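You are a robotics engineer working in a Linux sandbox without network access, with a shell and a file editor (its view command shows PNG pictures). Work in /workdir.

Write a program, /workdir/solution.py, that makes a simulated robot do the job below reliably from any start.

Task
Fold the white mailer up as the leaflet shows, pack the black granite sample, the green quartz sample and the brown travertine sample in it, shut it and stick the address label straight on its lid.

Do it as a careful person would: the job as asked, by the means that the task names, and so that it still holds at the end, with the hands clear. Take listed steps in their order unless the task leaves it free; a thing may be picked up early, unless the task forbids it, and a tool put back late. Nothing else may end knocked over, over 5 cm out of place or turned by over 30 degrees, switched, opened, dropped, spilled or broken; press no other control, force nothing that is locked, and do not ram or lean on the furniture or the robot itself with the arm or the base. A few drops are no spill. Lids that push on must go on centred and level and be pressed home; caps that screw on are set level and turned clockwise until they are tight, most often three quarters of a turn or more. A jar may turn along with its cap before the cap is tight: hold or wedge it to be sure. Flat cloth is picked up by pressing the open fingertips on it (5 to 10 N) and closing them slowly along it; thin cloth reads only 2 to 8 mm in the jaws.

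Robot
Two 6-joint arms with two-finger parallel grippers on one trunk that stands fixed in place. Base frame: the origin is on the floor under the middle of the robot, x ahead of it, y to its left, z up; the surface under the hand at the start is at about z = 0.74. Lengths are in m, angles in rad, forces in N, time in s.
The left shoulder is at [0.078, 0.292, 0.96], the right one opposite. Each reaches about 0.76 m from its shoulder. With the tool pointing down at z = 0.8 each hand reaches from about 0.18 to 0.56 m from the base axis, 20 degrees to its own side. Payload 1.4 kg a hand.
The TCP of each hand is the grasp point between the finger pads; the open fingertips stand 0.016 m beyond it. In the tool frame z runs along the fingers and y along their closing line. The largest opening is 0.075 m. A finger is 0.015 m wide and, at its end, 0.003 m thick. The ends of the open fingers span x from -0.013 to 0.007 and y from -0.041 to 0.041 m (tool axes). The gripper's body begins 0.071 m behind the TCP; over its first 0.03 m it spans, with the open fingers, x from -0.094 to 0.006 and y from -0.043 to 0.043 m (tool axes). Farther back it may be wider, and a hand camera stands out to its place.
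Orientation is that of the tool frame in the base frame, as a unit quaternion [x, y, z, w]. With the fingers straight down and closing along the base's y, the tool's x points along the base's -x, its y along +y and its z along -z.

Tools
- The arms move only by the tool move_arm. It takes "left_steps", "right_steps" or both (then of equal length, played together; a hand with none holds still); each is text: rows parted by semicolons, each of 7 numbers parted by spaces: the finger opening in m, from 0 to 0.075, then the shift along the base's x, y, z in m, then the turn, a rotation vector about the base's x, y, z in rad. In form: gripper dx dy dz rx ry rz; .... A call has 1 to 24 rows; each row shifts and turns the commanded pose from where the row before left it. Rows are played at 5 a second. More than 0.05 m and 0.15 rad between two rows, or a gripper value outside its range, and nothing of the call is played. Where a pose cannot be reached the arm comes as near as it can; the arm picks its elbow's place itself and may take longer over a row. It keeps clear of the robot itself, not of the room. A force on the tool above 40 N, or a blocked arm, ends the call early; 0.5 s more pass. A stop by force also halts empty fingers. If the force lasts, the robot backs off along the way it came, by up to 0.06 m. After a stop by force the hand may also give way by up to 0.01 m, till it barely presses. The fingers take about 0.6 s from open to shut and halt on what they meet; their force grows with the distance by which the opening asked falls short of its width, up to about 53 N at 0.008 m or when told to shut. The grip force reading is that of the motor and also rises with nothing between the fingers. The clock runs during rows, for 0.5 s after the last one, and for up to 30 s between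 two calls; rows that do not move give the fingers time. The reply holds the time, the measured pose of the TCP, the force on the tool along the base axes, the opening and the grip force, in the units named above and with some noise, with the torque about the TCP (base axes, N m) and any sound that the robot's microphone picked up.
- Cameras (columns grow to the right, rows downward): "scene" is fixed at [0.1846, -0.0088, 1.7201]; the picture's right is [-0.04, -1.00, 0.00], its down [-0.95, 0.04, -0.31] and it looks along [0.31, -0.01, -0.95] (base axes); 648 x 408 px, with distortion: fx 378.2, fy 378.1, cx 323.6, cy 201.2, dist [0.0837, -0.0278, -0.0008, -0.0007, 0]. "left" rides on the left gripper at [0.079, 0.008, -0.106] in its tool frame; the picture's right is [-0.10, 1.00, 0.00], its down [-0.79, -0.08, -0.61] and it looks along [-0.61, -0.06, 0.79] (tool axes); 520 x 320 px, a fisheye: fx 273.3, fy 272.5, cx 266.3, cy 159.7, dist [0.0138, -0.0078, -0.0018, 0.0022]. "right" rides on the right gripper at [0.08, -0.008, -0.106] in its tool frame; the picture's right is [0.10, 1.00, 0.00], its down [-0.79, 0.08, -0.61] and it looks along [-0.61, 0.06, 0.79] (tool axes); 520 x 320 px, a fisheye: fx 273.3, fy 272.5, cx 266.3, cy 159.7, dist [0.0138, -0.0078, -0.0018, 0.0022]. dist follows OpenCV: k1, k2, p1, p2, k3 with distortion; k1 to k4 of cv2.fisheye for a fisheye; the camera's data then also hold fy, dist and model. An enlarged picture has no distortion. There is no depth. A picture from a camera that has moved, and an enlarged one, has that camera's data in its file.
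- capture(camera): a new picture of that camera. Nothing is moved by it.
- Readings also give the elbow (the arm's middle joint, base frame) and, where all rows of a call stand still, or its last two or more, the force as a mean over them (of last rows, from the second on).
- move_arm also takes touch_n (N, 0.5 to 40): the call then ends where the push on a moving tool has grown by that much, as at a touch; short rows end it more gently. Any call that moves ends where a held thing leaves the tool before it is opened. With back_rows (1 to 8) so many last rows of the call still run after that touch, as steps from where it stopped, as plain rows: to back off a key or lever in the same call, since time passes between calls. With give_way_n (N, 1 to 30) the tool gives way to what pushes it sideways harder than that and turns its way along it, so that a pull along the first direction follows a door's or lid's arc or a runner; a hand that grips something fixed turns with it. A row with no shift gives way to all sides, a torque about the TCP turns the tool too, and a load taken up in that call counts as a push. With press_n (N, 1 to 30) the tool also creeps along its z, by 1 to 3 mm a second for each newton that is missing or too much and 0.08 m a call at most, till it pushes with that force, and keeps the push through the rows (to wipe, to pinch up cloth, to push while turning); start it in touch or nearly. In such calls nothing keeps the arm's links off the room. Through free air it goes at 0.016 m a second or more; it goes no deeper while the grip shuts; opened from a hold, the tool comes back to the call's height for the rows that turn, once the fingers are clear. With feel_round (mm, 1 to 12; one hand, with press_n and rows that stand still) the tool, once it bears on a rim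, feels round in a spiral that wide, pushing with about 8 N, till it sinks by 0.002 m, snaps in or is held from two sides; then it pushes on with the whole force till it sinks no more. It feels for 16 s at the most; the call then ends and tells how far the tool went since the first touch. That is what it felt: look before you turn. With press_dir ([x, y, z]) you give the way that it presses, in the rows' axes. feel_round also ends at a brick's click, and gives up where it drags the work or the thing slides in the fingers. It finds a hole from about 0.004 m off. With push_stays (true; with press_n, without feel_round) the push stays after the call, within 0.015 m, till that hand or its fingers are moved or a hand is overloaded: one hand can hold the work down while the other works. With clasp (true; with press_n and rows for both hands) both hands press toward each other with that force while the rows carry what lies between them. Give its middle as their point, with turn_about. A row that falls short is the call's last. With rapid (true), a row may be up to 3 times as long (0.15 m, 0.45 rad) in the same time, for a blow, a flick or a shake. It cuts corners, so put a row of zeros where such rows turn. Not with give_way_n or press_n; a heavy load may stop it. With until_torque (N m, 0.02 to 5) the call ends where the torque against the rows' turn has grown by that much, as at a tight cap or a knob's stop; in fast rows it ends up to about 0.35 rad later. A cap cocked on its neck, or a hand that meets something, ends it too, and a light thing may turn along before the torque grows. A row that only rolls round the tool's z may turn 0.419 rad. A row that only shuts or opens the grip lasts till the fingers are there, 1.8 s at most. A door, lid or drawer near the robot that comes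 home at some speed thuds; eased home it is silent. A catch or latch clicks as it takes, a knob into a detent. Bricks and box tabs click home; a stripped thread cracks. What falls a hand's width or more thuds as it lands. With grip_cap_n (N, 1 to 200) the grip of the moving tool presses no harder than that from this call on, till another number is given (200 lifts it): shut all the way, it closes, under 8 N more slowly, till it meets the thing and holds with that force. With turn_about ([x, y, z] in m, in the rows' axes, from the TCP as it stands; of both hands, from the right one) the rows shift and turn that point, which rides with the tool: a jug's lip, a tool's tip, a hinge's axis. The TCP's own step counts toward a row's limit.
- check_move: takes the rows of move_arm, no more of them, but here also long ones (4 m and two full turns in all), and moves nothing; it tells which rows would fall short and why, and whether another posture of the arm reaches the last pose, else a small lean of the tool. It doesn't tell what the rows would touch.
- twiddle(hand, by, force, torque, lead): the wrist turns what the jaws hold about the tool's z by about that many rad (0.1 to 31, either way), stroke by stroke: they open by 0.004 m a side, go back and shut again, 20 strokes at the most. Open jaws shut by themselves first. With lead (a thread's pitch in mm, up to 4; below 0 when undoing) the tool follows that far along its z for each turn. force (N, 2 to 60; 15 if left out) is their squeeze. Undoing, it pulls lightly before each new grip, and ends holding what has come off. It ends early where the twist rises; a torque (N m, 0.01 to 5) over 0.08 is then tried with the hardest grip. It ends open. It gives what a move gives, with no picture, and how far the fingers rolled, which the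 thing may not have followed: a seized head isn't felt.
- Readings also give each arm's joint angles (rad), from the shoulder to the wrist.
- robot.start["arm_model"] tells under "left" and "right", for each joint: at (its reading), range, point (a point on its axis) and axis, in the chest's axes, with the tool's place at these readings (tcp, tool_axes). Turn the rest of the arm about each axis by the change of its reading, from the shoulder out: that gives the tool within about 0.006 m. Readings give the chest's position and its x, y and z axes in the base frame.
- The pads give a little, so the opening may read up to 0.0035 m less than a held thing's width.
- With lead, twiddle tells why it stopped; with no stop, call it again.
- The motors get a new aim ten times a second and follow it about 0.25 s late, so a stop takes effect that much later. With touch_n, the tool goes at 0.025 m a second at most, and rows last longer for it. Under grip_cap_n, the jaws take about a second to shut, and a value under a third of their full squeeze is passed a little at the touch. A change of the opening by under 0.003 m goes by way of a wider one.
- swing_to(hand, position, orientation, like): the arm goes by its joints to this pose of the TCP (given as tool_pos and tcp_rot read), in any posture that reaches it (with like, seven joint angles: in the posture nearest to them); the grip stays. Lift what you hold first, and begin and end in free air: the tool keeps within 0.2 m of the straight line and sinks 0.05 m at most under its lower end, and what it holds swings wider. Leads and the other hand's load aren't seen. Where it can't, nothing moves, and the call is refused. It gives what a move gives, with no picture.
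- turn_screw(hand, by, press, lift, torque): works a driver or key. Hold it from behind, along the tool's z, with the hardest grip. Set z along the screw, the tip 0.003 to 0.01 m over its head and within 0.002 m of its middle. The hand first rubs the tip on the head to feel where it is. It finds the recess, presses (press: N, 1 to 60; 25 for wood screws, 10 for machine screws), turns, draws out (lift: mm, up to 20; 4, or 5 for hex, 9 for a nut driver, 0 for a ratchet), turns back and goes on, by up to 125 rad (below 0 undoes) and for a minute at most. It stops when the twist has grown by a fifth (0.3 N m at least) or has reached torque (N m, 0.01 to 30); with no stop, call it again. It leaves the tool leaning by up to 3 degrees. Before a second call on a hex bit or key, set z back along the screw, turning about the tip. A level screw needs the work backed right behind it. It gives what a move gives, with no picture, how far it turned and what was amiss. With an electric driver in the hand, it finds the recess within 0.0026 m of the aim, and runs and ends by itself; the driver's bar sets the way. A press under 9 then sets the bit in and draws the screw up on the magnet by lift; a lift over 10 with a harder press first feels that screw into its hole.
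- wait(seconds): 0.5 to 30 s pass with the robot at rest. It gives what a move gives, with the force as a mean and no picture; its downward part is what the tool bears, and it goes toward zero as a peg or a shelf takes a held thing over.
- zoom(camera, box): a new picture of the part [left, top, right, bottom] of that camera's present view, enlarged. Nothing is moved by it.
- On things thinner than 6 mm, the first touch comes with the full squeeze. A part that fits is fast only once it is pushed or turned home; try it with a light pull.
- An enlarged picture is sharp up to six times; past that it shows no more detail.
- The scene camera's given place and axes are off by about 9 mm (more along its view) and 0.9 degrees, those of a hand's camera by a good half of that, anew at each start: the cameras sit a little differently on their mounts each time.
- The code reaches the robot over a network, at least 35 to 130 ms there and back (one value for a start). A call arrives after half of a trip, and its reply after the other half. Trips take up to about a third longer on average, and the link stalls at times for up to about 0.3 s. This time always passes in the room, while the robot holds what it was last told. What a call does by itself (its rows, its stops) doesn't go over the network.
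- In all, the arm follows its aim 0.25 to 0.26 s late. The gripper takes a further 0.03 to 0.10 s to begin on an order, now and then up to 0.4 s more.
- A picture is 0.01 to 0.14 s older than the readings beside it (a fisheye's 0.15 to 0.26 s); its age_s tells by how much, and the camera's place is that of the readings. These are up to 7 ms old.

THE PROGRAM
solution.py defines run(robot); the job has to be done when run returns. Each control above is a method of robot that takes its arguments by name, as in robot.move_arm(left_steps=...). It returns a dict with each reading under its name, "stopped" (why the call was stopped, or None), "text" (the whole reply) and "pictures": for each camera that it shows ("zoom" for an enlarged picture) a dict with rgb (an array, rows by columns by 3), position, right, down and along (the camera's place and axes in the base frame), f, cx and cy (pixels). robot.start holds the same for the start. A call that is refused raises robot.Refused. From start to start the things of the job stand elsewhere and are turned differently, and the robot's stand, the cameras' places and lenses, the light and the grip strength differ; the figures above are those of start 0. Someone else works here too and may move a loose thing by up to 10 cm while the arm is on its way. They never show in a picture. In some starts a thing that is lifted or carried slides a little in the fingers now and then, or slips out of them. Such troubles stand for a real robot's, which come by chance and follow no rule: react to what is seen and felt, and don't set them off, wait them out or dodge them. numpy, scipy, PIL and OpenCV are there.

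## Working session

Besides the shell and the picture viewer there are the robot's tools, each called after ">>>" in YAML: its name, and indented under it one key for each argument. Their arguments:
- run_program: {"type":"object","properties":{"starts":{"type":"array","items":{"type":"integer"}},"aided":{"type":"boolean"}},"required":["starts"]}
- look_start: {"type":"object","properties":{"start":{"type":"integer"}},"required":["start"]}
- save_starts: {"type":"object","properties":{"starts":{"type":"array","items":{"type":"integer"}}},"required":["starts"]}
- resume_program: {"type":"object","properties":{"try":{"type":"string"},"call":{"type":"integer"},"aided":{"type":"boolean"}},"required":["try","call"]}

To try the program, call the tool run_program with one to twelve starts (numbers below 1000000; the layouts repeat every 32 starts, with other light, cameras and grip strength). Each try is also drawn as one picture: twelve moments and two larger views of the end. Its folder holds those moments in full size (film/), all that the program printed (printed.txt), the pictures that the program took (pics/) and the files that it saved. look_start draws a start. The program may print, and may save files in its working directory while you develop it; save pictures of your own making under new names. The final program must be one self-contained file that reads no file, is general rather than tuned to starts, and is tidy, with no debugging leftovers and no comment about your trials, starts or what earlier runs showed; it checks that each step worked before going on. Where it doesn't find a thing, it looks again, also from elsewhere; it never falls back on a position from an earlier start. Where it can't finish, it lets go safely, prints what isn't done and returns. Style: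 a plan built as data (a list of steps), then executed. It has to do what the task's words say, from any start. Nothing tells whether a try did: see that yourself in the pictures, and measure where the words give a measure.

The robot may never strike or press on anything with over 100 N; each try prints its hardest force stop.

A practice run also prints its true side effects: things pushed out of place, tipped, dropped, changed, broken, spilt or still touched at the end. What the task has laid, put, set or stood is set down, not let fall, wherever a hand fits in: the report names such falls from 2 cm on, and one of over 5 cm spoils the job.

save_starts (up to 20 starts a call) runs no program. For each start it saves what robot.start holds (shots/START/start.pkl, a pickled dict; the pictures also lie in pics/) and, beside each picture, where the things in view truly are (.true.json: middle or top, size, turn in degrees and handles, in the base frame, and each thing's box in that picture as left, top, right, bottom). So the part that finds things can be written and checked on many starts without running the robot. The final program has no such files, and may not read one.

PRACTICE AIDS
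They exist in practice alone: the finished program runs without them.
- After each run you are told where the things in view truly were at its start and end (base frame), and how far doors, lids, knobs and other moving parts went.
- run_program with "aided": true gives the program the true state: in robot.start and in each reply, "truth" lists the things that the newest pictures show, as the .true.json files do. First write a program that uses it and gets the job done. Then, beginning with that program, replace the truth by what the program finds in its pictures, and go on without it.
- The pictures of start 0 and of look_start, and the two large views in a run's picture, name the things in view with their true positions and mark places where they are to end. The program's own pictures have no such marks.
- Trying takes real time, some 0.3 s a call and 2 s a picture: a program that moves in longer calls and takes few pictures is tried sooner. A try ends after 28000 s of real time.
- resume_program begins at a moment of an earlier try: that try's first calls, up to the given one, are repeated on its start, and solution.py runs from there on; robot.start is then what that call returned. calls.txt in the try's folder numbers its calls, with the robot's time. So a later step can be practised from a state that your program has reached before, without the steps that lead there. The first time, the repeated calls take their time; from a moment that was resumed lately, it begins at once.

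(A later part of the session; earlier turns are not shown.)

```bash
cd /workdir; cat src/c_eyes.py
```

```text
# ---------------------------------------------------------------- pictures

class Picture:
    """A camera's picture, with the pose it came with and the one it is believed to have."""

    def __init__(self, shot, camera="scene"):
        self.shot, self.camera = shot, camera
        self.pose = self.given = np.eye(4)
        self.given[:3] = np.column_stack([shot["right"], shot["down"], shot["along"], 1000 * np.array(shot["position"])])
        self.free = np.pad(np.full(np.array(shot["rgb"].shape[:2]) - 6, 255, np.uint8), 3)
        self.rgb = cv2.GaussianBlur(shot["rgb"].astype(np.float32), (0, 0), 0.7)
        logs = np.log(self.rgb + 12)
        self.layers = np.dstack([logs[..., 2] - logs[..., 0], logs[..., 2], self.rgb.max(2)])
        bright = self.rgb[..., 2] >= np.percentile(self.rgb[..., 2], 88)
        self.white = min(np.median(self.layers[bright][:, 0]), -0.05)

    def pixels(self, points):
        """Where points appear."""
        shot, P = self.shot, apply(inverse(self.pose), points)
        k = np.r_[shot.get("dist", []), np.zeros(5)]
        if shot.get("model") == "fisheye":
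            off = np.hypot(P[..., :1], P[..., 1:2]) + 1e-9
            angle = np.minimum(np.arctan2(off, P[..., 2:]), 1.4)
            xy = P[..., :2] / off * angle * np.polyval([*k[3::-1], 1], angle ** 2)
        else:
            xy = P[..., :2] / np.maximum(P[..., 2:], 1)
            square = np.minimum((xy ** 2).sum(-1, keepdims=True), 2)
            xy = xy * (np.polyval([k[4], k[1], k[0], 1], square) + 2 * xy @ k[[3, 2], None]) + square * k[[3, 2]]
        return xy * (shot["f"], shot.get("fy", shot["f"])) + (shot["cx"], shot["cy"])

    def blot(self, balls, radii):
        """Marks what balls hide."""
        depths = apply(inverse(self.pose), balls)[:, 2]
        distances = np.linalg.norm(balls - self.pose[:3, 3], axis=1)
        for pixel, radius, depth, distance in zip(self.pixels(balls), radii, depths, distances):
            if depth > radius + 15:
                cv2.circle(self.free, tuple(int(c) for c in pixel), int(self.shot["f"] * radius / distance), 0, -1)

    def shows(self, pixels):
        return self.sample(self.free, pixels) > 200

    def sample(self, image, pixels):
        spots = np.clip(pixels, -9, 9999).astype(np.float32).reshape(len(pixels), -1, 2)
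        values = cv2.remap(image, spots, None, cv2.INTER_LINEAR, borderMode=cv2.BORDER_REPLICATE)
        return values.reshape(pixels.shape[:-1] + image.shape[2:])

    def edges_near(self, pixels, normals, reach, plain):
        """For each pixel the offsets along its normal and the strengths of the likeliest edges of a white face.

        A `plain` edge leads to something darker or more coloured, any other to more white card.
        """
        span = int(min(reach.max(), 60)) + 3
        offsets = np.arange(-span, span + 1.0)
        lines = pixels[:, None] + offsets[:, None] * normals[:, None]
        along = normals[:, None, ::-1] * (1, -1)
        tint, light, top = np.moveaxis(np.mean([self.sample(self.layers, lines + t * along) for t in (-3, -1, 1, 3)], 0), -1, 0)
        drop = lambda values: np.roll(values, 1, 1) - np.roll(values, -1, 1)
        white = np.clip((np.roll(tint, 2, 1) - self.white + 0.32) / 0.12, 0, 1) * (np.roll(top, 2, 1) > 70)
        step = np.where(plain[:, None], np.maximum(drop(tint) / 0.1, 0) + np.maximum(drop(light) / 0.4, 0), np.abs(drop(light)) / 0.2)
        before, after = np.roll(step, 1, 1), np.roll(step, -1, 1)
        peaks = (step >= before) & (step > after) & (np.abs(offsets) <= np.minimum(reach, span - 3)[:, None])
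        beside_black = np.minimum(np.roll(top, -3, 1), np.roll(top, -6, 1)) < 60
        strength = peaks * white * step ** 2 / (0.25 + step ** 2) * np.where(beside_black, 0.3, 1) * self.shows(lines)
        best = np.argsort(-strength, 1)[:, :5]
        exact = offsets + (after - before) / np.maximum(2 * (2 * step - before - after), 1e-6)
        return np.take_along_axis(exact, best, 1), np.take_along_axis(strength, best, 1)


def match(gains, offsets, strengths, noise, start, tries):
    """The unknowns (a priori standard normal) that lay most model edges on edges found, and each edge's weight."""
    spread = np.linalg.norm(gains, axis=1)
    z = start + np.random.default_rng(0).normal(size=(tries, len(start))) * np.linspace(0, 1.2, tries)[:, None]
    for share in (0.6, 0.4, 0.3, 0.2, 0.12, 0.07, 0.04, 0.02, 0, 0):
        width = noise + share * np.minimum(spread, np.abs(offsets).max() / 3)
        likely = strengths * np.exp(-0.5 * ((offsets - ((z - start) @ gains.T)[..., None]) / width[:, None]) ** 2)
        total = likely.sum(-1) + 1e-9
        weights = total / (total + 0.15) / (width ** 2 * 8)
        aims = (likely * offsets).sum(-1) / total + gains @ start
        weighted = gains.T * weights[:, None]
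        z = np.linalg.solve(weighted @ gains + np.eye(len(start)), weighted @ aims[..., None])[..., 0]
    best = np.argmax(np.log(1 + total / 0.15).sum(1) / 8 - (z ** 2).sum(1) / 2)
    return z[best], weights[best], total[best]


def rim_of(name):
    """Points on a panel's rim, the way out at each, and the crease that it lies on, if any."""
    outline = np.array(PANELS[name][3], float)
    points = along_outline(outline, 4)
    sides = np.roll(points, -1, 0) - points
    points, out = points + sides / 2, np.cross(sides, UP) / np.linalg.norm(sides, axis=1)[:, None]
    creases = np.full(len(points), "", object)
    for other, (parent, _, _, around) in PANELS.items():
        if name == parent or other == PANELS[name][0]:
            creases[inside(around, points + out, 0)] = other if name == parent else name
    u, v = np.abs(points[:, :2]).T
    plain = ~((name == "front") & (u < 12) & (v > 125)) & ~((u > 236) & (v > 17) & (v < 39))
    return points[plain], out[plain], creases[plain]


RIMS = {name: rim_of(name) for name in PANELS}


def card_before(panels, eye, points):
    """How far before each point the line of sight first meets a panel; -inf where it meets none."""
    first = np.full(len(points), -np.inf)
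    for name, T in panels.items():
        a, b = apply(inverse(T), eye), apply(inverse(T), points)
        share = a[2] / (a[2] - b[:, 2] + 1e-9)
        hit = (share > 0) & inside(PANELS[name][3], a + share[:, None] * (b - a))
        first = np.where(hit, np.maximum(first, (1 - share) * np.linalg.norm(b - a, axis=1)), first)
    return first


def mailer_edges(box, eye):
    """The edges of the faces that can be seen: points, directions, ways out, whether plain, and panel names."""
    panels = {name: box.panel(name) for name in PANELS}
    found = []
    for name, (points, out, creases) in RIMS.items():
        T = panels[name]
        sight = apply(inverse(T), eye) - points
        sight /= np.linalg.norm(sight, axis=1)[:, None]
        face = np.sign(sight[0, 2])
        keep = (np.abs(sight[:, 2]) > 0.06) & np.array([not crease or box.angles[crease] > 35 for crease in creases])
        cut = (creases == "") & ((sight * out).sum(1) > 0.25)
        found.append((apply(T, points + face * UP * CARD / 2)[keep], (np.cross(UP, out) @ T[:3, :3].T)[keep], (out @ T[:3, :3].T)[keep],
                      cut[keep], ((creases != "") & (face > 0))[keep], np.full(keep.sum(), name, object)))
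    points, ways, out, cut, hollow, names = (np.concatenate(part) for part in zip(*found))
    across = np.cross(points - eye, ways)
    across *= (np.sign((across * out).sum(1)) / np.linalg.norm(across, axis=1))[:, None]
    beyond = card_before(panels, eye, points + 5 * across)
    seen = (card_before(panels, eye, points) < 3) & (beyond < 10) & ~(hollow & np.isfinite(beyond))
    plain = cut | ~np.isfinite(beyond)
    seen &= plain | (np.abs(beyond) > 4)
    return points[seen], ways[seen], across[seen], plain[seen], names[seen]


def edge_ways(layers, faint):
    """The cosine and sine of twice the way of each edge in an image, faded out where the edge is faint."""
    down, right = np.gradient(cv2.GaussianBlur(layers.astype(np.float32), (0, 0), 0.8).reshape(*layers.shape[:2], -1), axis=(0, 1))
    return np.array([(down ** 2 - right ** 2).sum(2), (2 * down * right).sum(2)]) / ((down ** 2 + right ** 2).sum(2) + faint ** 2)


class TopView:
    """A picture laid out on a level plane, with x down the rows and y along them."""

    def __init__(self, picture, middle, reach, grain):
        self.middle, self.grain, self.eye = np.array(middle, float), grain, picture.pose[:3, 3]
        self.half = int(reach / grain)
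        self.points = self.middle + grain * np.mgrid[-self.half:self.half + 1, -self.half:self.half + 1, :1].transpose(1, 2, 3, 0)[:, :, 0]
        pixels = picture.pixels(self.points)
        self.known = picture.shows(pixels)
        self.rgb = picture.sample(picture.rgb, pixels)
        tint, _, self.light = np.moveaxis(picture.sample(picture.layers, pixels), -1, 0)
        self.white = np.clip((tint - picture.white + 0.22) / 0.08, -1, 1) * (self.light > 85) - (self.light <= 85)

    def cover(self, shapes, rim=0):
        """What convex shapes hide, with a rim round it."""
        mask = np.zeros(self.known.shape, np.uint8)
        for points in shapes:
            rays = points - self.eye
            spots = (self.eye + rays * (self.middle[2] - self.eye[2]) / np.minimum(rays[:, 2:], -20) - self.middle) / self.grain + self.half
            cv2.fillConvexPoly(mask, cv2.convexHull(np.round(16 * spots[:, 1::-1]).astype(np.int32)), 1, shift=4)
        return cv2.distanceTransform(1 - mask, cv2.DIST_L2, 5) * self.grain <= rim if rim else mask > 0

    def pattern(self, shapes, rim):
        """Positive on the shapes and negative round them."""
        within = self.cover(shapes)
        around = self.cover(shapes, rim) & ~within
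        return within / within.sum() - around / around.sum()

    def outline(self, shapes):
        """Two patterns that go with the fields of edge_ways."""
        ways = edge_ways(self.cover(shapes), 1)
        ways *= np.hypot(*ways) > 0.01
        return list(ways / np.hypot(*ways).sum())

    def find(self, fields, patterns, yaws, height):
        """The level pose at which the patterns, made for a pose, agree best with the fields, and how well."""
        best = (None, -np.inf)
        for yaw in yaws:
            pose, score = lying(*self.middle[:2], yaw, height), 0
            for field, pattern in zip(fields, patterns(pose)):
                size = np.abs(np.argwhere(pattern) - self.half).max()
                kernel = pattern[self.half - size:self.half + size + 1, self.half - size:self.half + size + 1]
                score += cv2.filter2D((field * self.known).astype(np.float32), -1, kernel, borderType=cv2.BORDER_CONSTANT)
            if score.max() > best[1]:
                best = (lying(*self.points.reshape(-1, 3)[score.argmax(), :2], yaw, height), score.max())
        return best


# ---------------------------------------------------------------- knowing where things are

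UNKNOWNS = {"pose": slice(0, 6), "creases": slice(6, 22), "scene": slice(22, 28), L: slice(28, 46), R: slice(46, 64)}
ARM_DOUBT = [4, 4, 7, 0.6, 0.6, 0.6] + [0.7, 0.8, 1, 2, 2, 2] + [7, 5, 2.5, 0.3, 0.7, 0.3]
FIRST_DOUBT = np.r_[15, 15, 0.1, 0.03, 0.03, 4, np.full(16, 0.1), 7, 7, 10, 0.8, 0.8, 0.8, ARM_DOUBT, ARM_DOUBT]
FINGERTIP = np.array([3.7, 1.6, 0])


class Eyes:
    """A Kalman filter for the mailer's pose and creases and the errors of cameras and arms, fed with edges."""

    def __init__(self, robot, arms):
        self.robot, self.arms = robot, arms
        self.box = Mailer(lying(430, 0, -90))
        self.errors = np.zeros(len(FIRST_DOUBT))
        self.doubt = np.diag(FIRST_DOUBT ** 2)
        self.mount = {hand: inverse(arms.pose(hand)) @ Picture(robot.start["pictures"][hand]).given for hand in SIDE}
        self.whole = Picture(robot.start["pictures"]["scene"])
        self.changed = {}
        self.pictures = []

    def camera_pose(self, picture, errors):
        own = errors[UNKNOWNS[picture.camera]]
        if picture.camera == "scene":
            return nudge(own, picture.given[:3, 3]) @ picture.given
        mount = self.mount[picture.camera]
        return truly(picture.camera, picture.given @ inverse(mount), own[6:]) @ mount @ nudge(own[:6])

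    def take(self, camera="scene", around=None):
        """A new picture, from the scene camera enlarged round some points if they are given."""
        if around is None:
            picture = Picture(self.robot.capture(camera=camera)["pictures"][camera], camera)
        else:
            self.whole.pose = self.camera_pose(self.whole, self.errors)
            pixels, size = self.whole.pixels(around), np.array(self.whole.rgb.shape[1::-1])
            low = np.clip(pixels.min(0) - 16, 0, size - 40)
            high = np.clip(pixels.max(0) + 16, low + 39, size - 1)
            picture = Picture(self.robot.zoom(camera="scene", box=[int(c) for c in (*low, *high)])["pictures"]["zoom"])
        picture.pose = self.camera_pose(picture, self.errors)
        for hand in SIDE:
            picture.blot(self.arms.balls(hand), RADII * (0.8 if hand == camera else 1.1))
        return picture

    def _edges(self, picture, box):
        """The mailer's edges in view: points, pixels, normals, pixels moved per mm, whether plain, and panel names."""
        points, ways, across, plain, names = mailer_edges(box, picture.pose[:3, 3])
        pixels = picture.pixels(points)
        normals = (picture.pixels(points + 0.1 * ways) - pixels)[:, ::-1] * (1, -1)
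        normals /= np.linalg.norm(normals, axis=1)[:, None] + 1e-12
        scale = ((picture.pixels(points + 0.1 * across) - pixels) * normals).sum(1, keepdims=True) / 0.1
        seen = picture.shows(pixels)
        return [part[seen] for part in (points, pixels, normals * np.sign(scale), np.abs(scale) * across, plain, names)]

    def _gains(self, picture, box, errors, points, slopes, names):
        """How far each edge moves in the picture with each of the unknowns."""
        def turning(axis, about):
            return (np.cross(np.radians(axis), points - about) * slopes).sum(1)

        gains = np.zeros((len(points), len(errors)))
        gains[:, :3] = slopes @ box.pose[:3, :3]
        gains[:, 3:6] = np.transpose([turning(axis, box.pose[:3, 3]) for axis in box.pose[:3, :3].T])
        for i, crease in enumerate(CREASES, 6):
            _, at, out, _ = PANELS[crease]
            moved = np.isin(names, [name for name in PANELS if hangs_on(name, crease)])
            gains[:, i] = moved * turning(box.panel(crease)[:3, :3] @ (out[1], -out[0], 0), box.point(crease, *at))
        here = self.camera_pose(picture, errors)
        for i in np.arange(len(errors))[UNKNOWNS[picture.camera]]:
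            step = between(here, self.camera_pose(picture, errors + 0.01 * np.eye(len(errors))[i])) / 0.01
            gains[:, i] = -slopes @ step[:3] - turning(step[3:], here[:3, 3])
        return gains

    def _fit(self, pictures):
        """The mailer, errors and doubt that the pictures lead to, and the share of the edges that they bear out."""
        count = len(self.errors)
        root = np.linalg.cholesky(self.doubt + 1e-9 * np.eye(count))
        z = np.zeros(count + 6 * len(pictures))

        def state():
            change = root @ z[:count]
            angles = {name: self.box.angles[name] + more for name, more in zip(CREASES, change[UNKNOWNS["creases"]])}
            return Mailer(self.box.pose @ nudge(change[:6]), angles), self.errors + change

        for tries, reach in ((48, 2.5), (16, 1), (1, 0.3), (1, 0.1)):
            box, errors = state()
            rows = []
            for k, picture in enumerate(pictures):
                own = slice(count + 6 * k, count + 6 * k + 6)
                shake = np.repeat((0.3, 0.01) if picture.camera == "scene" else (0.8, 0.2), 3)
                pose = self.camera_pose(picture, errors)
                picture.pose = nudge(z[own] * shake, pose[:3, 3]) @ pose
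                points, pixels, normals, slopes, plain, names = self._edges(picture, box)
                if len(points) >= 20:
                    gains = np.zeros((len(points), len(z)))
                    gains[:, :count] = self._gains(picture, box, errors, points, slopes, names) @ root
                    gains[:, own] = -np.c_[slopes, np.cross(points - pose[:3, 3], np.radians(slopes))] * shake
                    found = picture.edges_near(pixels, normals, 4 + reach * np.linalg.norm(gains, axis=1), plain)
                    rows.append((gains, *found, np.hypot(0.7, 0.5 * np.linalg.norm(slopes, axis=1)), plain))
            if not rows:
                return self.box, self.errors, self.doubt, 0.0
            gains, offsets, strengths, noise, plain = (np.concatenate(part) for part in zip(*rows))
            _, sizes, basis = np.linalg.svd(gains, full_matrices=False)
            basis = basis[sizes > 0.05]
            found, weights, agreement = match(gains @ basis.T, offsets, strengths, noise, basis @ z, tries)
            z = found @ basis
        left = np.linalg.inv((gains.T * weights) @ gains + np.eye(len(z)))[:count, :count]
        return *state(), root @ left @ root.T, np.sum(agreement[plain] > 0.3) / (plain.sum() + 8)

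    def _likeness(self, pictures, box, crease):
        """How well the pictures bear out the panels that hang on a crease."""
        total = 0
        for picture in pictures:
            _, pixels, normals, slopes, plain, names = self._edges(picture, box)
            own = np.isin(names, [name for name in PANELS if hangs_on(name, crease)])
            if own.any():
                width = 1 + 1.3 * np.linalg.norm(slopes[own], axis=1)
                offsets, strengths = picture.edges_near(pixels[own], normals[own], 3 * width, plain[own])
                likely = (strengths * np.exp(-0.5 * (offsets / width[:, None]) ** 2)).max(1)
                total += np.sum((likely - 0.3) * np.where(plain[own], 1, 0.3))
        return total

    def _accept(self, box, errors, doubt):
        self.box, self.errors, self.doubt = box, errors, doubt
        for hand in SIDE:
            self.arms.correct(hand, errors[UNKNOWNS[hand]][6:])

    def _forget(self, index, spread):
        self.doubt[index], self.doubt[:, index] = 0, 0
        self.doubt[index, index] = np.square(spread)

    def expect(self, angles, spread=10):
        """Notes creases that have been worked on, with the angles that they should have now."""
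        self.box = self.box.bent(angles)
        for crease in angles:
            self._forget(6 + CREASES.index(crease), spread)
        self.changed.update(angles)

    def expect_pose(self, pose, slide, twist, tilt=0.2):
        self.box = self.box.at(pose)
        self._forget(np.arange(6), (slide, slide, 1.5 * tilt, tilt, tilt, twist))

    def spread(self, crease):
        return np.sqrt(np.diag(self.doubt)[6 + CREASES.index(crease)])

    def learn(self, pictures):
        """Takes in pictures of a mailer that has not moved; False if they do not show it."""
        *state, self.support = self._fit(pictures)
        if self.support > 0.55:
            self._accept(*state)
        return self.support > 0.55

    def search(self, yaws):
        """Looks for the mailer all over the table."""
        view = TopView(self.take(), (500, 0, TABLE + CARD), 480, 4)
        pose, _ = view.find([view.white], lambda at: [view.pattern(self.box.at(at).faces(), 30)], yaws, TABLE + CARD / 2)
        self.expect_pose(pose, 15, 4)

    def look(self, *hands, slide=6, tilt=0.2, creep=2.5):
        """Finds the mailer on the table again, by the scene camera and the cameras of these hands; False if they do not show it."""
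        before = lying(*self.box.pose[:2, 3], yaw_of(self.box.pose))
        self.box = self.box.at(before)
        self._forget([2, 3, 4], 0)
        self.doubt[:22, :22] += np.diag(np.r_[slide, slide, 1.5 * tilt, tilt, tilt, slide / 2, np.full(16, creep)] ** 2)
        self.pictures = [self.take(hand) for hand in hands]
        for again in (False, True):
            if again:
                self.search(yaw_of(before) + np.arange(-45, 46, 5))
            pictures = self.pictures + [self.take(around=self.box.points())]
            for crease in sorted(self.changed, key=CREASES.index):
                box = self._fit(pictures)[0]
                angles = np.arange(-12.0, 124, 3)
                scores = [self._likeness(pictures, box.bent({crease: angle}), crease) for angle in angles]
                best = np.argmax(scores - np.minimum(np.abs(angles - self.changed[crease]) / 10, 4))
                self.box = self.box.bent({crease: angles[best]})
            if self.learn(pictures):
                self.changed = {}
                return True
        self.expect_pose(before, slide, slide / 2, tilt)
        return False

    def learn_fingertips(self, hand, pictures):
        """Sets a hand's camera right by where its open fingertips are in pictures with changing backgrounds."""
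        picture, light = pictures[0], np.max([picture.layers[..., 2] for picture in pictures], 0)
        own = np.arange(UNKNOWNS[hand].start, UNKNOWNS[hand].start + 6)

        def pixel(tip, errors):
            picture.pose = self.mount[hand] @ nudge(errors)
            return picture.pixels(tip)

        for side in (-1, 1):
            tip = (FINGERTIP + (0, WIDE / 2, 0)) * (1, side, 1)
            guess = pixel(tip, self.errors[own])
            spots = guess + np.mgrid[-16:16:0.25, -16:16:0.25].T
            dark = picture.sample(light, spots) < 150
            if dark[:8].any() or not dark[-8:].any():
                continue
            top = np.argmax(dark.any(1))
            found = np.array([spots[top:top + 6][dark[top:top + 6]][:, 0].mean(), spots[top, 0, 1]])
            gains = np.zeros((2, len(self.errors)))
            gains[:, own] = np.transpose([pixel(tip, self.errors[own] + 0.01 * e) - guess for e in np.eye(6)]) / 0.01
            trust = self.doubt @ gains.T @ np.linalg.inv(gains @ self.doubt @ gains.T + 0.7 ** 2 * np.eye(2))
            change = trust @ (found - guess)
            self._accept(self.box.at(self.box.pose @ nudge(change[:6])), self.errors + change, self.doubt - trust @ gains @ self.doubt)
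```

```bash
cd /workdir; cat src/d_things.py src/e_ways.py
```

```text
# ---------------------------------------------------------------- the other things on the table

STONES = ("black granite sample", "green quartz sample", "brown travertine sample")
STONE, FEEDER, LABEL = (45, 60, 16), (68, 101, 60), (56, 80, 0)
FEEDER_BEHIND, LABEL_ASIDE = 36, 18


def corners(T, size):
    return apply(T, [(u, v, z) for u, v in rectangle(*size[:2]) for z in (0, size[2])])


def largest(mask):
    parts = ndimage.label(mask)[0]
    return parts == 1 + np.argmax(np.bincount(parts.ravel(), minlength=2)[1:])


class Table:
    """The table's extent and what stands on it: the leaflet, the feeder with its label and the samples."""

    def __init__(self, eyes):
        self.eyes = eyes
        self.stones = {}
        picture = eyes.take()
        view = TopView(picture, (550, 0, TABLE), 560, 3)
        yellow = (view.rgb[..., 1] - view.rgb[..., 2]) * view.known
        middle = np.abs(view.points - view.middle).max(-1) < 280
        wood = ndimage.binary_opening(yellow > 0.65 * np.percentile(yellow[middle], 96), iterations=2)
        wood &= largest(wood | view.cover(eyes.box.faces(), 25))
        rows, columns = (np.flatnonzero(wood.sum(axis) > 25)[[0, -1]] for axis in (1, 0))
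        self.low, self.high = view.points[rows, columns, :2]
        self.wood = np.median(self._colour(view.rgb[wood]), 0)
        white = (view.white > 0) & view.known & ~view.cover(eyes.box.faces(), 20) & (view.points[..., 0] > self.high[0] - 330)
        board = view.points[largest(ndimage.binary_opening(ndimage.binary_closing(white, iterations=2), iterations=4))]
        board = board if len(board) else np.array([(self.high[0], 0, TABLE)])
        foot = np.unique(np.round(board[board[:, 0] < board[:, 0].min() + 70] / 14), axis=0) * 14
        self.leaflet = np.vstack([foot + (z / 5, 0, z) for z in np.arange(0, 260, 20)])
        self.label = self.feeder = None
        self.see_label(picture)

    @staticmethod
    def _colour(rgb):
        red, green, blue = np.moveaxis(np.log(rgb + 12), -1, 0)
        return np.stack([(green - red) / 0.16, (blue - red) / 0.3, red / 0.7], -1)

    def room(self, points):
        """How far points lie within the table's edges."""
        return np.minimum(points[..., :2] - self.low, self.high - points[..., :2]).min(-1)

    def points(self, without=()):
        stones = [block_points(pose, STONE) for name, pose in self.stones.items() if name not in without]
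        feeder = [] if self.feeder is None else [block_points(self.feeder, FEEDER)]
        label = [] if self.label is None or "label" in without else [block_points(self.label, LABEL)]
        return np.vstack([self.leaflet, *stones, *feeder, *label])

    def find_label(self, picture=None):
        """The pose of the label on its feeder, with y toward the feeder's far end."""
        def shapes(pose):
            return [corners(pose, LABEL)], [corners(pose @ shift(0, FEEDER_BEHIND, 0), (*FEEDER[:2], 0))]

        def patterns(pose):
            label, feeder = (view.cover(shape) for shape in shapes(pose))
            return view.pattern(shapes(pose)[0], 8), (feeder & ~label) / (feeder & ~label).sum()

        height = TABLE + FEEDER[2]
        view = TopView(picture or self.eyes.take(), (550, 0, height), 480, 3)
        on_table = self.room(view.points) > -40
        pose, score = view.find([view.white * on_table, (view.light < 105) & on_table], patterns, np.arange(0, 360, 8), height)
        if score < 1.5:
            return None
        view = TopView(self.eyes.take(around=corners(pose, (110, 130, 0))), pose[:3, 3], 75, 0.6)

        def rims(pose):
            label = view.cover(shapes(pose)[0])
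            within = label & ~view.cover([corners(pose, (LABEL[0] - 5, LABEL[1] - 5, 0))])
            around = view.cover(shapes(pose)[0], 4) & ~label
            return [within / within.sum() - around / around.sum()]

        return view.find([view.white], rims, yaw_of(pose) + np.arange(-9, 10), height)[0]

    def see_label(self, picture=None):
        """Looks for the label on its feeder; True if it is there."""
        self.label = self.find_label(picture)
        if self.label is not None:
            self.feeder = self.label @ shift(0, FEEDER_BEHIND, -FEEDER[2])
        return self.label is not None

    def label_waits(self):
        """Whether the label is still where it was seen."""
        view = TopView(self.eyes.take(), self.label[:3, 3], 60, 2)
        place = view.cover([corners(self.label @ shift(0, 15, 0), (44, 40, 0))])
        return np.mean((view.white > 0)[place] & view.known[place]) > 0.25

    def _strange(self, view):
        """Positive where the table does not look like wood and zero where it is hidden; also the wood's colour and where it is open."""
        others = self.eyes.box.faces() + [self.leaflet] + ([] if self.feeder is None else [corners(self.feeder, FEEDER)])
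        others += [] if self.label is None else [corners(self.label, LABEL)]
        bare, colour = (self.room(view.points) > 2) & ~view.cover(others, 4), self._colour(view.rgb)
        near_wood = bare & view.known & (np.linalg.norm(colour - self.wood, axis=-1) < 1.3)
        wood = np.median(colour[near_wood], 0) if near_wood.sum() > 200 else self.wood
        return np.clip(np.linalg.norm(colour - wood, axis=-1) * 2 - 1.7, -1, 1) * bare, wood, ~view.cover(others, 2)

    def _stone_near(self, picture, pose, reach, grain):
        """The pose of the sample near a pose, how clear it is, and its colour."""
        def patterns(at):
            shape = [corners(at, STONE)]
            return [view.cover(shape) / view.cover(shape).sum() / 2] + view.outline(shape)

        view = TopView(picture, (*pose[:2, 3], TABLE + STONE[2]), reach, grain)
        strange, wood, free = self._strange(view)
        pose, score = view.find([strange, *edge_ways(self._colour(view.rgb), 0.08 * grain) * free], patterns, np.arange(0, 180, 3), TABLE)
        return pose, score, np.median(self._colour(view.rgb[view.cover([corners(pose, STONE)])]) - wood, 0)

    def find_stones(self, wanted):
        """Looks all over the table for these samples; True if each was found."""
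        picture = self.eyes.take()
        view = TopView(picture, (500, 0, TABLE + STONE[2]), 480, 3)
        parts, count = ndimage.label(ndimage.binary_opening((self._strange(view)[0] > 0) & view.known, iterations=4))
        found = [self._stone_near(picture, shift(view.points[parts == i + 1].mean(0)), 62, 1.2) for i in range(min(count, 12))]
        found = [one for i, one in enumerate(found) if all(np.linalg.norm(one[0] - other[0]) > 30 for other in found[:i])]
        found = sorted((one for one in found if one[1] > 0.7), key=lambda one: -one[1])[:len(wanted)]
        marks = {STONES[1]: lambda one: 2 * one[2][0] - one[2][1], STONES[2]: lambda one: -one[2][1], STONES[0]: lambda one: one[2][1]}
        if len(found) < len(wanted):
            return False
        for name in (name for name in marks if name in wanted):
            self.stones[name] = found.pop(np.argmax([marks[name](one) for one in found]))[0]
        return True

    def see_stone(self, name, camera):
        """Looks closely at where a sample should be; True if it is there, or nearly."""
        pose = self.stones[name]
        picture = self.eyes.take(camera, corners(pose, (120, 130, 16)) if camera == "scene" else None)
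        pose, score, _ = self._stone_near(picture, pose, 62, 1)
        if score > 0.7:
            self.stones[name] = lying(*pose[:2, 3], yaw_of(self.stones[name]) + wrap(yaw_of(pose) - yaw_of(self.stones[name]), 180), TABLE)
        return score > 0.7


# ---------------------------------------------------------------- the hands' ways
# Each is given for the right hand on a mailer at the origin; `placed` carries it over to either hand.

FLAT = Mailer(np.eye(4))
CHAIN = ("outer", "top", "inner")
CHAIN_END = 237.3
SCOOP_GAP = 60
WEIGHT, CREASE_STIFFNESS = 0.75, 570


def up(height, T):
    return shift(0, 0, height) @ T


def behind(distance, T):
    return T @ shift(0, 0, -distance)


def facing(box, hand):
    """The mailer at the origin, mirrored for the left hand, so that the hand's own side is the right one."""
    def other_side(name):
        first = name.split()[0]
        return name.replace(first, OTHER[first]) if hand == L and first in SIDE else name

    return Mailer(np.eye(4), {other_side(name): angle for name, angle in box.angles.items()})


def placed(box, hand, poses):
    return box.pose @ sided(hand, np.array(poses))


def sliding(x, keys, rows):
    """The row for x, between rows that hold at the keys."""
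    return [np.interp(x, keys, column) for column in zip(*rows)]


def scoop(inward, height, lean=6, skew=-11, swing=16, corner=-6):
    """The outer finger at the end of the flat side chain: it drags the edge up, then wriggles under it."""
    return (shift(CHAIN_END - inward, -5, height - CARD / 2) @ turn(EY, lean) @ turn(UP, swing) @ turn(EX, skew)
            @ frame((0, 0, 0), -UP, -EX) @ shift(-corner, SCOOP_GAP / 2, 0))


SCOOP_UP = [scoop(19, -2), scoop(22, 26)]
SCOOP_UNDER = [scoop(22, 26, 7, 30, 16), scoop(22, 26, 7, 30, -14), scoop(22, 28, 25, 0, -12, 6), scoop(23, 29, 45, 0, 0, 6)]
SCOOP_GRIP = [scoop(25, 26, 64, 0, 0, 6), scoop(45, 18, 64, 0, 0, 6)]


def chain_grip(bend=1.0):
    return FLAT.bent({"right outer": 8 * bend, "right top": 9 * bend, "right inner": 9 * bend}).grip("right inner", 194, 0, 180, 1)


def chain_push(angle):
    """The outer finger behind the side chain as it stands at an angle."""
    lean, = sliding(angle, (30, 60, 102), [(50,), (40,), (10,)])
    at = (86 + 118 * np.cos(np.radians(angle)), -15, 118 * np.sin(np.radians(angle)))
    return tool(at, lean, -min(28, angle / 2), 0) @ shift(0, SCOOP_GAP / 2, 0)


EAR_LEANS = {"front": ((32, -12, -60), (25, 0, -60), (22, 18, -60)), "back": ((45, 0, -20), (38, -12, -40), (30, -25, -60))}


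def ear_push(box, end, angle, behind=5):
    """A fingertip low on the back of an ear, whose wall gives a little while the ear is pushed."""
    ear, wall = "right %s ear" % end, box.angles[end]
    given = min(wall + 12, max(wall, 93))
    bent = box.bent({ear: angle, end: np.interp(angle, (0, 20, 60, 100), (wall, given, given, wall))})
    low, high = (bent.point(ear, 120, v if end == "back" else -v, -behind) for v in (57, 100))
    return tool(low + (high - low) * max((14 - low[2]) / (high[2] - low[2]), 0.2), *sliding(angle, (0, 75, 150), EAR_LEANS[end]))


def brace(wall, u=83, rise=0):
    """The jaws round both ears of a side, with the palm's edge on the front one."""
    at = FLAT.bent({"front": wall, "right front ear": 90}).point("right front ear", 92, -125.5)
    return tool((u, at[1], at[2] + rise), 0, -45, 0) @ shift(-6, 0, 84)


def ear_grip(wall, ear=94):
    at = FLAT.bent({"back": wall, "right back ear": ear}).point("right back ear", 106, 101)
    return tool(at, 0, max(-50, -50 + (92 - wall) * 0.9), 0)


def ears_spread(angle):
    """The fingers pushing both ears in like swinging doors, and their gap."""
    sine, cosine = np.sin(np.radians(angle - 90)), np.cos(np.radians(angle - 90))
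    return tool((80 - 40 * sine + 7 * cosine, 0, 42), 42, -10, 90), np.clip(2 * (54 - 40 * cosine - 6 * sine), 28, WIDE)


def roll(u, height, lean, gap=WIDE):
    """The inner finger on the side chain, which it lays over the ears and curls down inside."""
    return tool((u, -5, height), lean, -25, 0) @ shift(0, -gap / 2, 0)


ROLL_OVER = [roll(200, 85, 30), roll(125, 122, 25), roll(88, 132, 20), roll(55, 125, 20), roll(33, 106, 20), roll(22, 80, 20)]
ROLL_OUTSIDE = ROLL_OVER[0] @ shift(0, -30, 0)
CURL_GAPS = (75, 58, 44, 32, 24)
ROLL_DOWN = [roll(78 + 57 * np.cos(np.radians(angle)), 79 + 57 * np.sin(np.radians(angle)), lean, gap)
             for angle, lean, gap in zip((200, 220, 235, 248, 254), (12, 5, 0, 0, 0), CURL_GAPS)]
SIDE_SQUEEZE, SIDE_SEAT = tool((80, -5, 25), 0, -25, 0), tool((80, 6, 25), 0, -32, 0)
SIDE_GRIP = tool((80, -12, 45), 0, -32, 0)
BASE_HOLDS = [tool((u, v, CARD / 2), out, ahead, spin) for u, v in ((15, 0), (35, 0), (30, -10))
              for out in (15, 25, 35) for ahead in (-25, -12, 0) for spin in (30, 50, 70, 90)]


def stone_grip(lean=30, short=3):
    """The jaws across a sample whose foot is at the origin."""
    return tool((0, -short, 0), 0, -lean, 0)


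def flap_grip(box, angle):
    return box.bent({"lid": 0, "flap": angle}).grip("flap", 42, 268, 215, 1)


def wing_grip(box, wing, lid, slant):
    return box.bent({"right wing": wing, "lid": lid}).grip("right wing", 116.3, 204.5, 180 + slant, 1)


def lid_push(box, lid, behind=6):
    at = box.bent({"lid": lid}).point("lid", 0, np.interp(lid, (40, 62), (214.5, 202.5)), -behind)
    return tool(at, 45, -12, 0)


def flap_push(box, lid, flap, along, tilt):
    """The fingers' flank on the flap's end, `along` from their tips; below zero, the tips that far up the flap."""
    at = box.bent({"lid": lid, "flap": flap}).point("flap", 2, 301 + min(along, 0), -2)
    slope = np.radians(45 + tilt)
    return tool(at - max(along, 0) * np.array([0, np.cos(slope), np.sin(slope)]), 10, -tilt, 0) @ shift(6, 0, 0)


FLAP_FOLD = ((38, 50, 22, 5), (38, 66, 20, 5), (38, 80, 15, 5), (38, 95, 8, 12), (39, 107, 0, 23), (40, 118, -5, 36))
SHOEHORN = tool((2, -37, 91), 14, -50, 0) @ shift(6, 0, 0)


def label_pinch(height, pitch, flip, slant=0, along=-27):
    """The jaws above and below the near end of a label whose middle is at the origin."""
    return shift(0, along, height) @ turn(UP, slant) @ frame((0, 0, 0), EY - UP * np.tan(np.radians(pitch)), flip * UP)


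def carried(hand, poses):
    """The carrying hand's poses for poses of an unbent mailer in the room, given for the right hand."""
    mirror = np.diag([1, SIDE[hand], 1, 1.0]) @ np.array(poses) @ np.diag([SIDE[hand], 1, 1, 1.0])
    return mirror @ sided(hand, chain_grip(0))


def hanging(box, hand, grip):
    """The mailer as it hangs from a hand on its side chain, whose creases give under its weight."""
    def held(box):
        return box.at(grip @ inverse(sided(hand, facing(box, hand).grip("right inner", 194, 0, 180, 1))))

    weight = WEIGHT / len(box.points())
    for _ in range(4):
        box, angles = held(box), {}
        for crease in (hand + " " + name for name in CHAIN):
            levers = box.points([name for name in PANELS if hangs_on(name, crease)]) - box.point(crease, *PANELS[crease][1])
            moment = weight * np.cross(levers.sum(0), UP) @ box.pose[:3, 1] * -SIDE[hand]
            angles[crease] = np.degrees(moment / CREASE_STIFFNESS)
        box = box.bent(angles)
    return held(box)


def twist(share):
    """How the mailer is tipped back in the air while the other hand folds its front wall."""
    return posed(*sliding(share, (0, 0.25, 0.5, 0.75, 1), ((456, 1, 1020, -140, -18, -6), (441, 25, 1028, -131, 1, -2),
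                 (422, 43, 1021, -121, 20, -1), (409, 51, 1001, -112, 40, -4), (411, 50, 977, -103, 59, -10))))


def front_grip(box):
    return box.grip("front", 50, -96, 90, -1)


def toppled(ahead, height, yaw, slope, pitch):
    """The base tipped forward about the back wall's crease, while the lid bears on the table."""
    return lying(ahead, 0, yaw, TABLE + height) @ turn(EY, -slope) @ turn(EX, pitch) @ shift(0, -54, 0)


TOPPLE = [toppled(*row) for row in ((50, 270, -94, 20, -45), (35, 170, -91, 16, -50), (10, 100, -89, 12, -58), (0, 70, -87, 10, -75),
                                    (0, 55, -86, 8, -95), (0, 45, -86, 8, -115), (0, 45, -86, 8, -135), (0, 45, -86, 8, -145))]
RIGHTING = [toppled(*row) for row in ((0, 50, -86, 8, -115), (0, 60, -86, 10, -90), (0, 110, -88, 14, -70), (20, 200, -94, 18, -40))]
```

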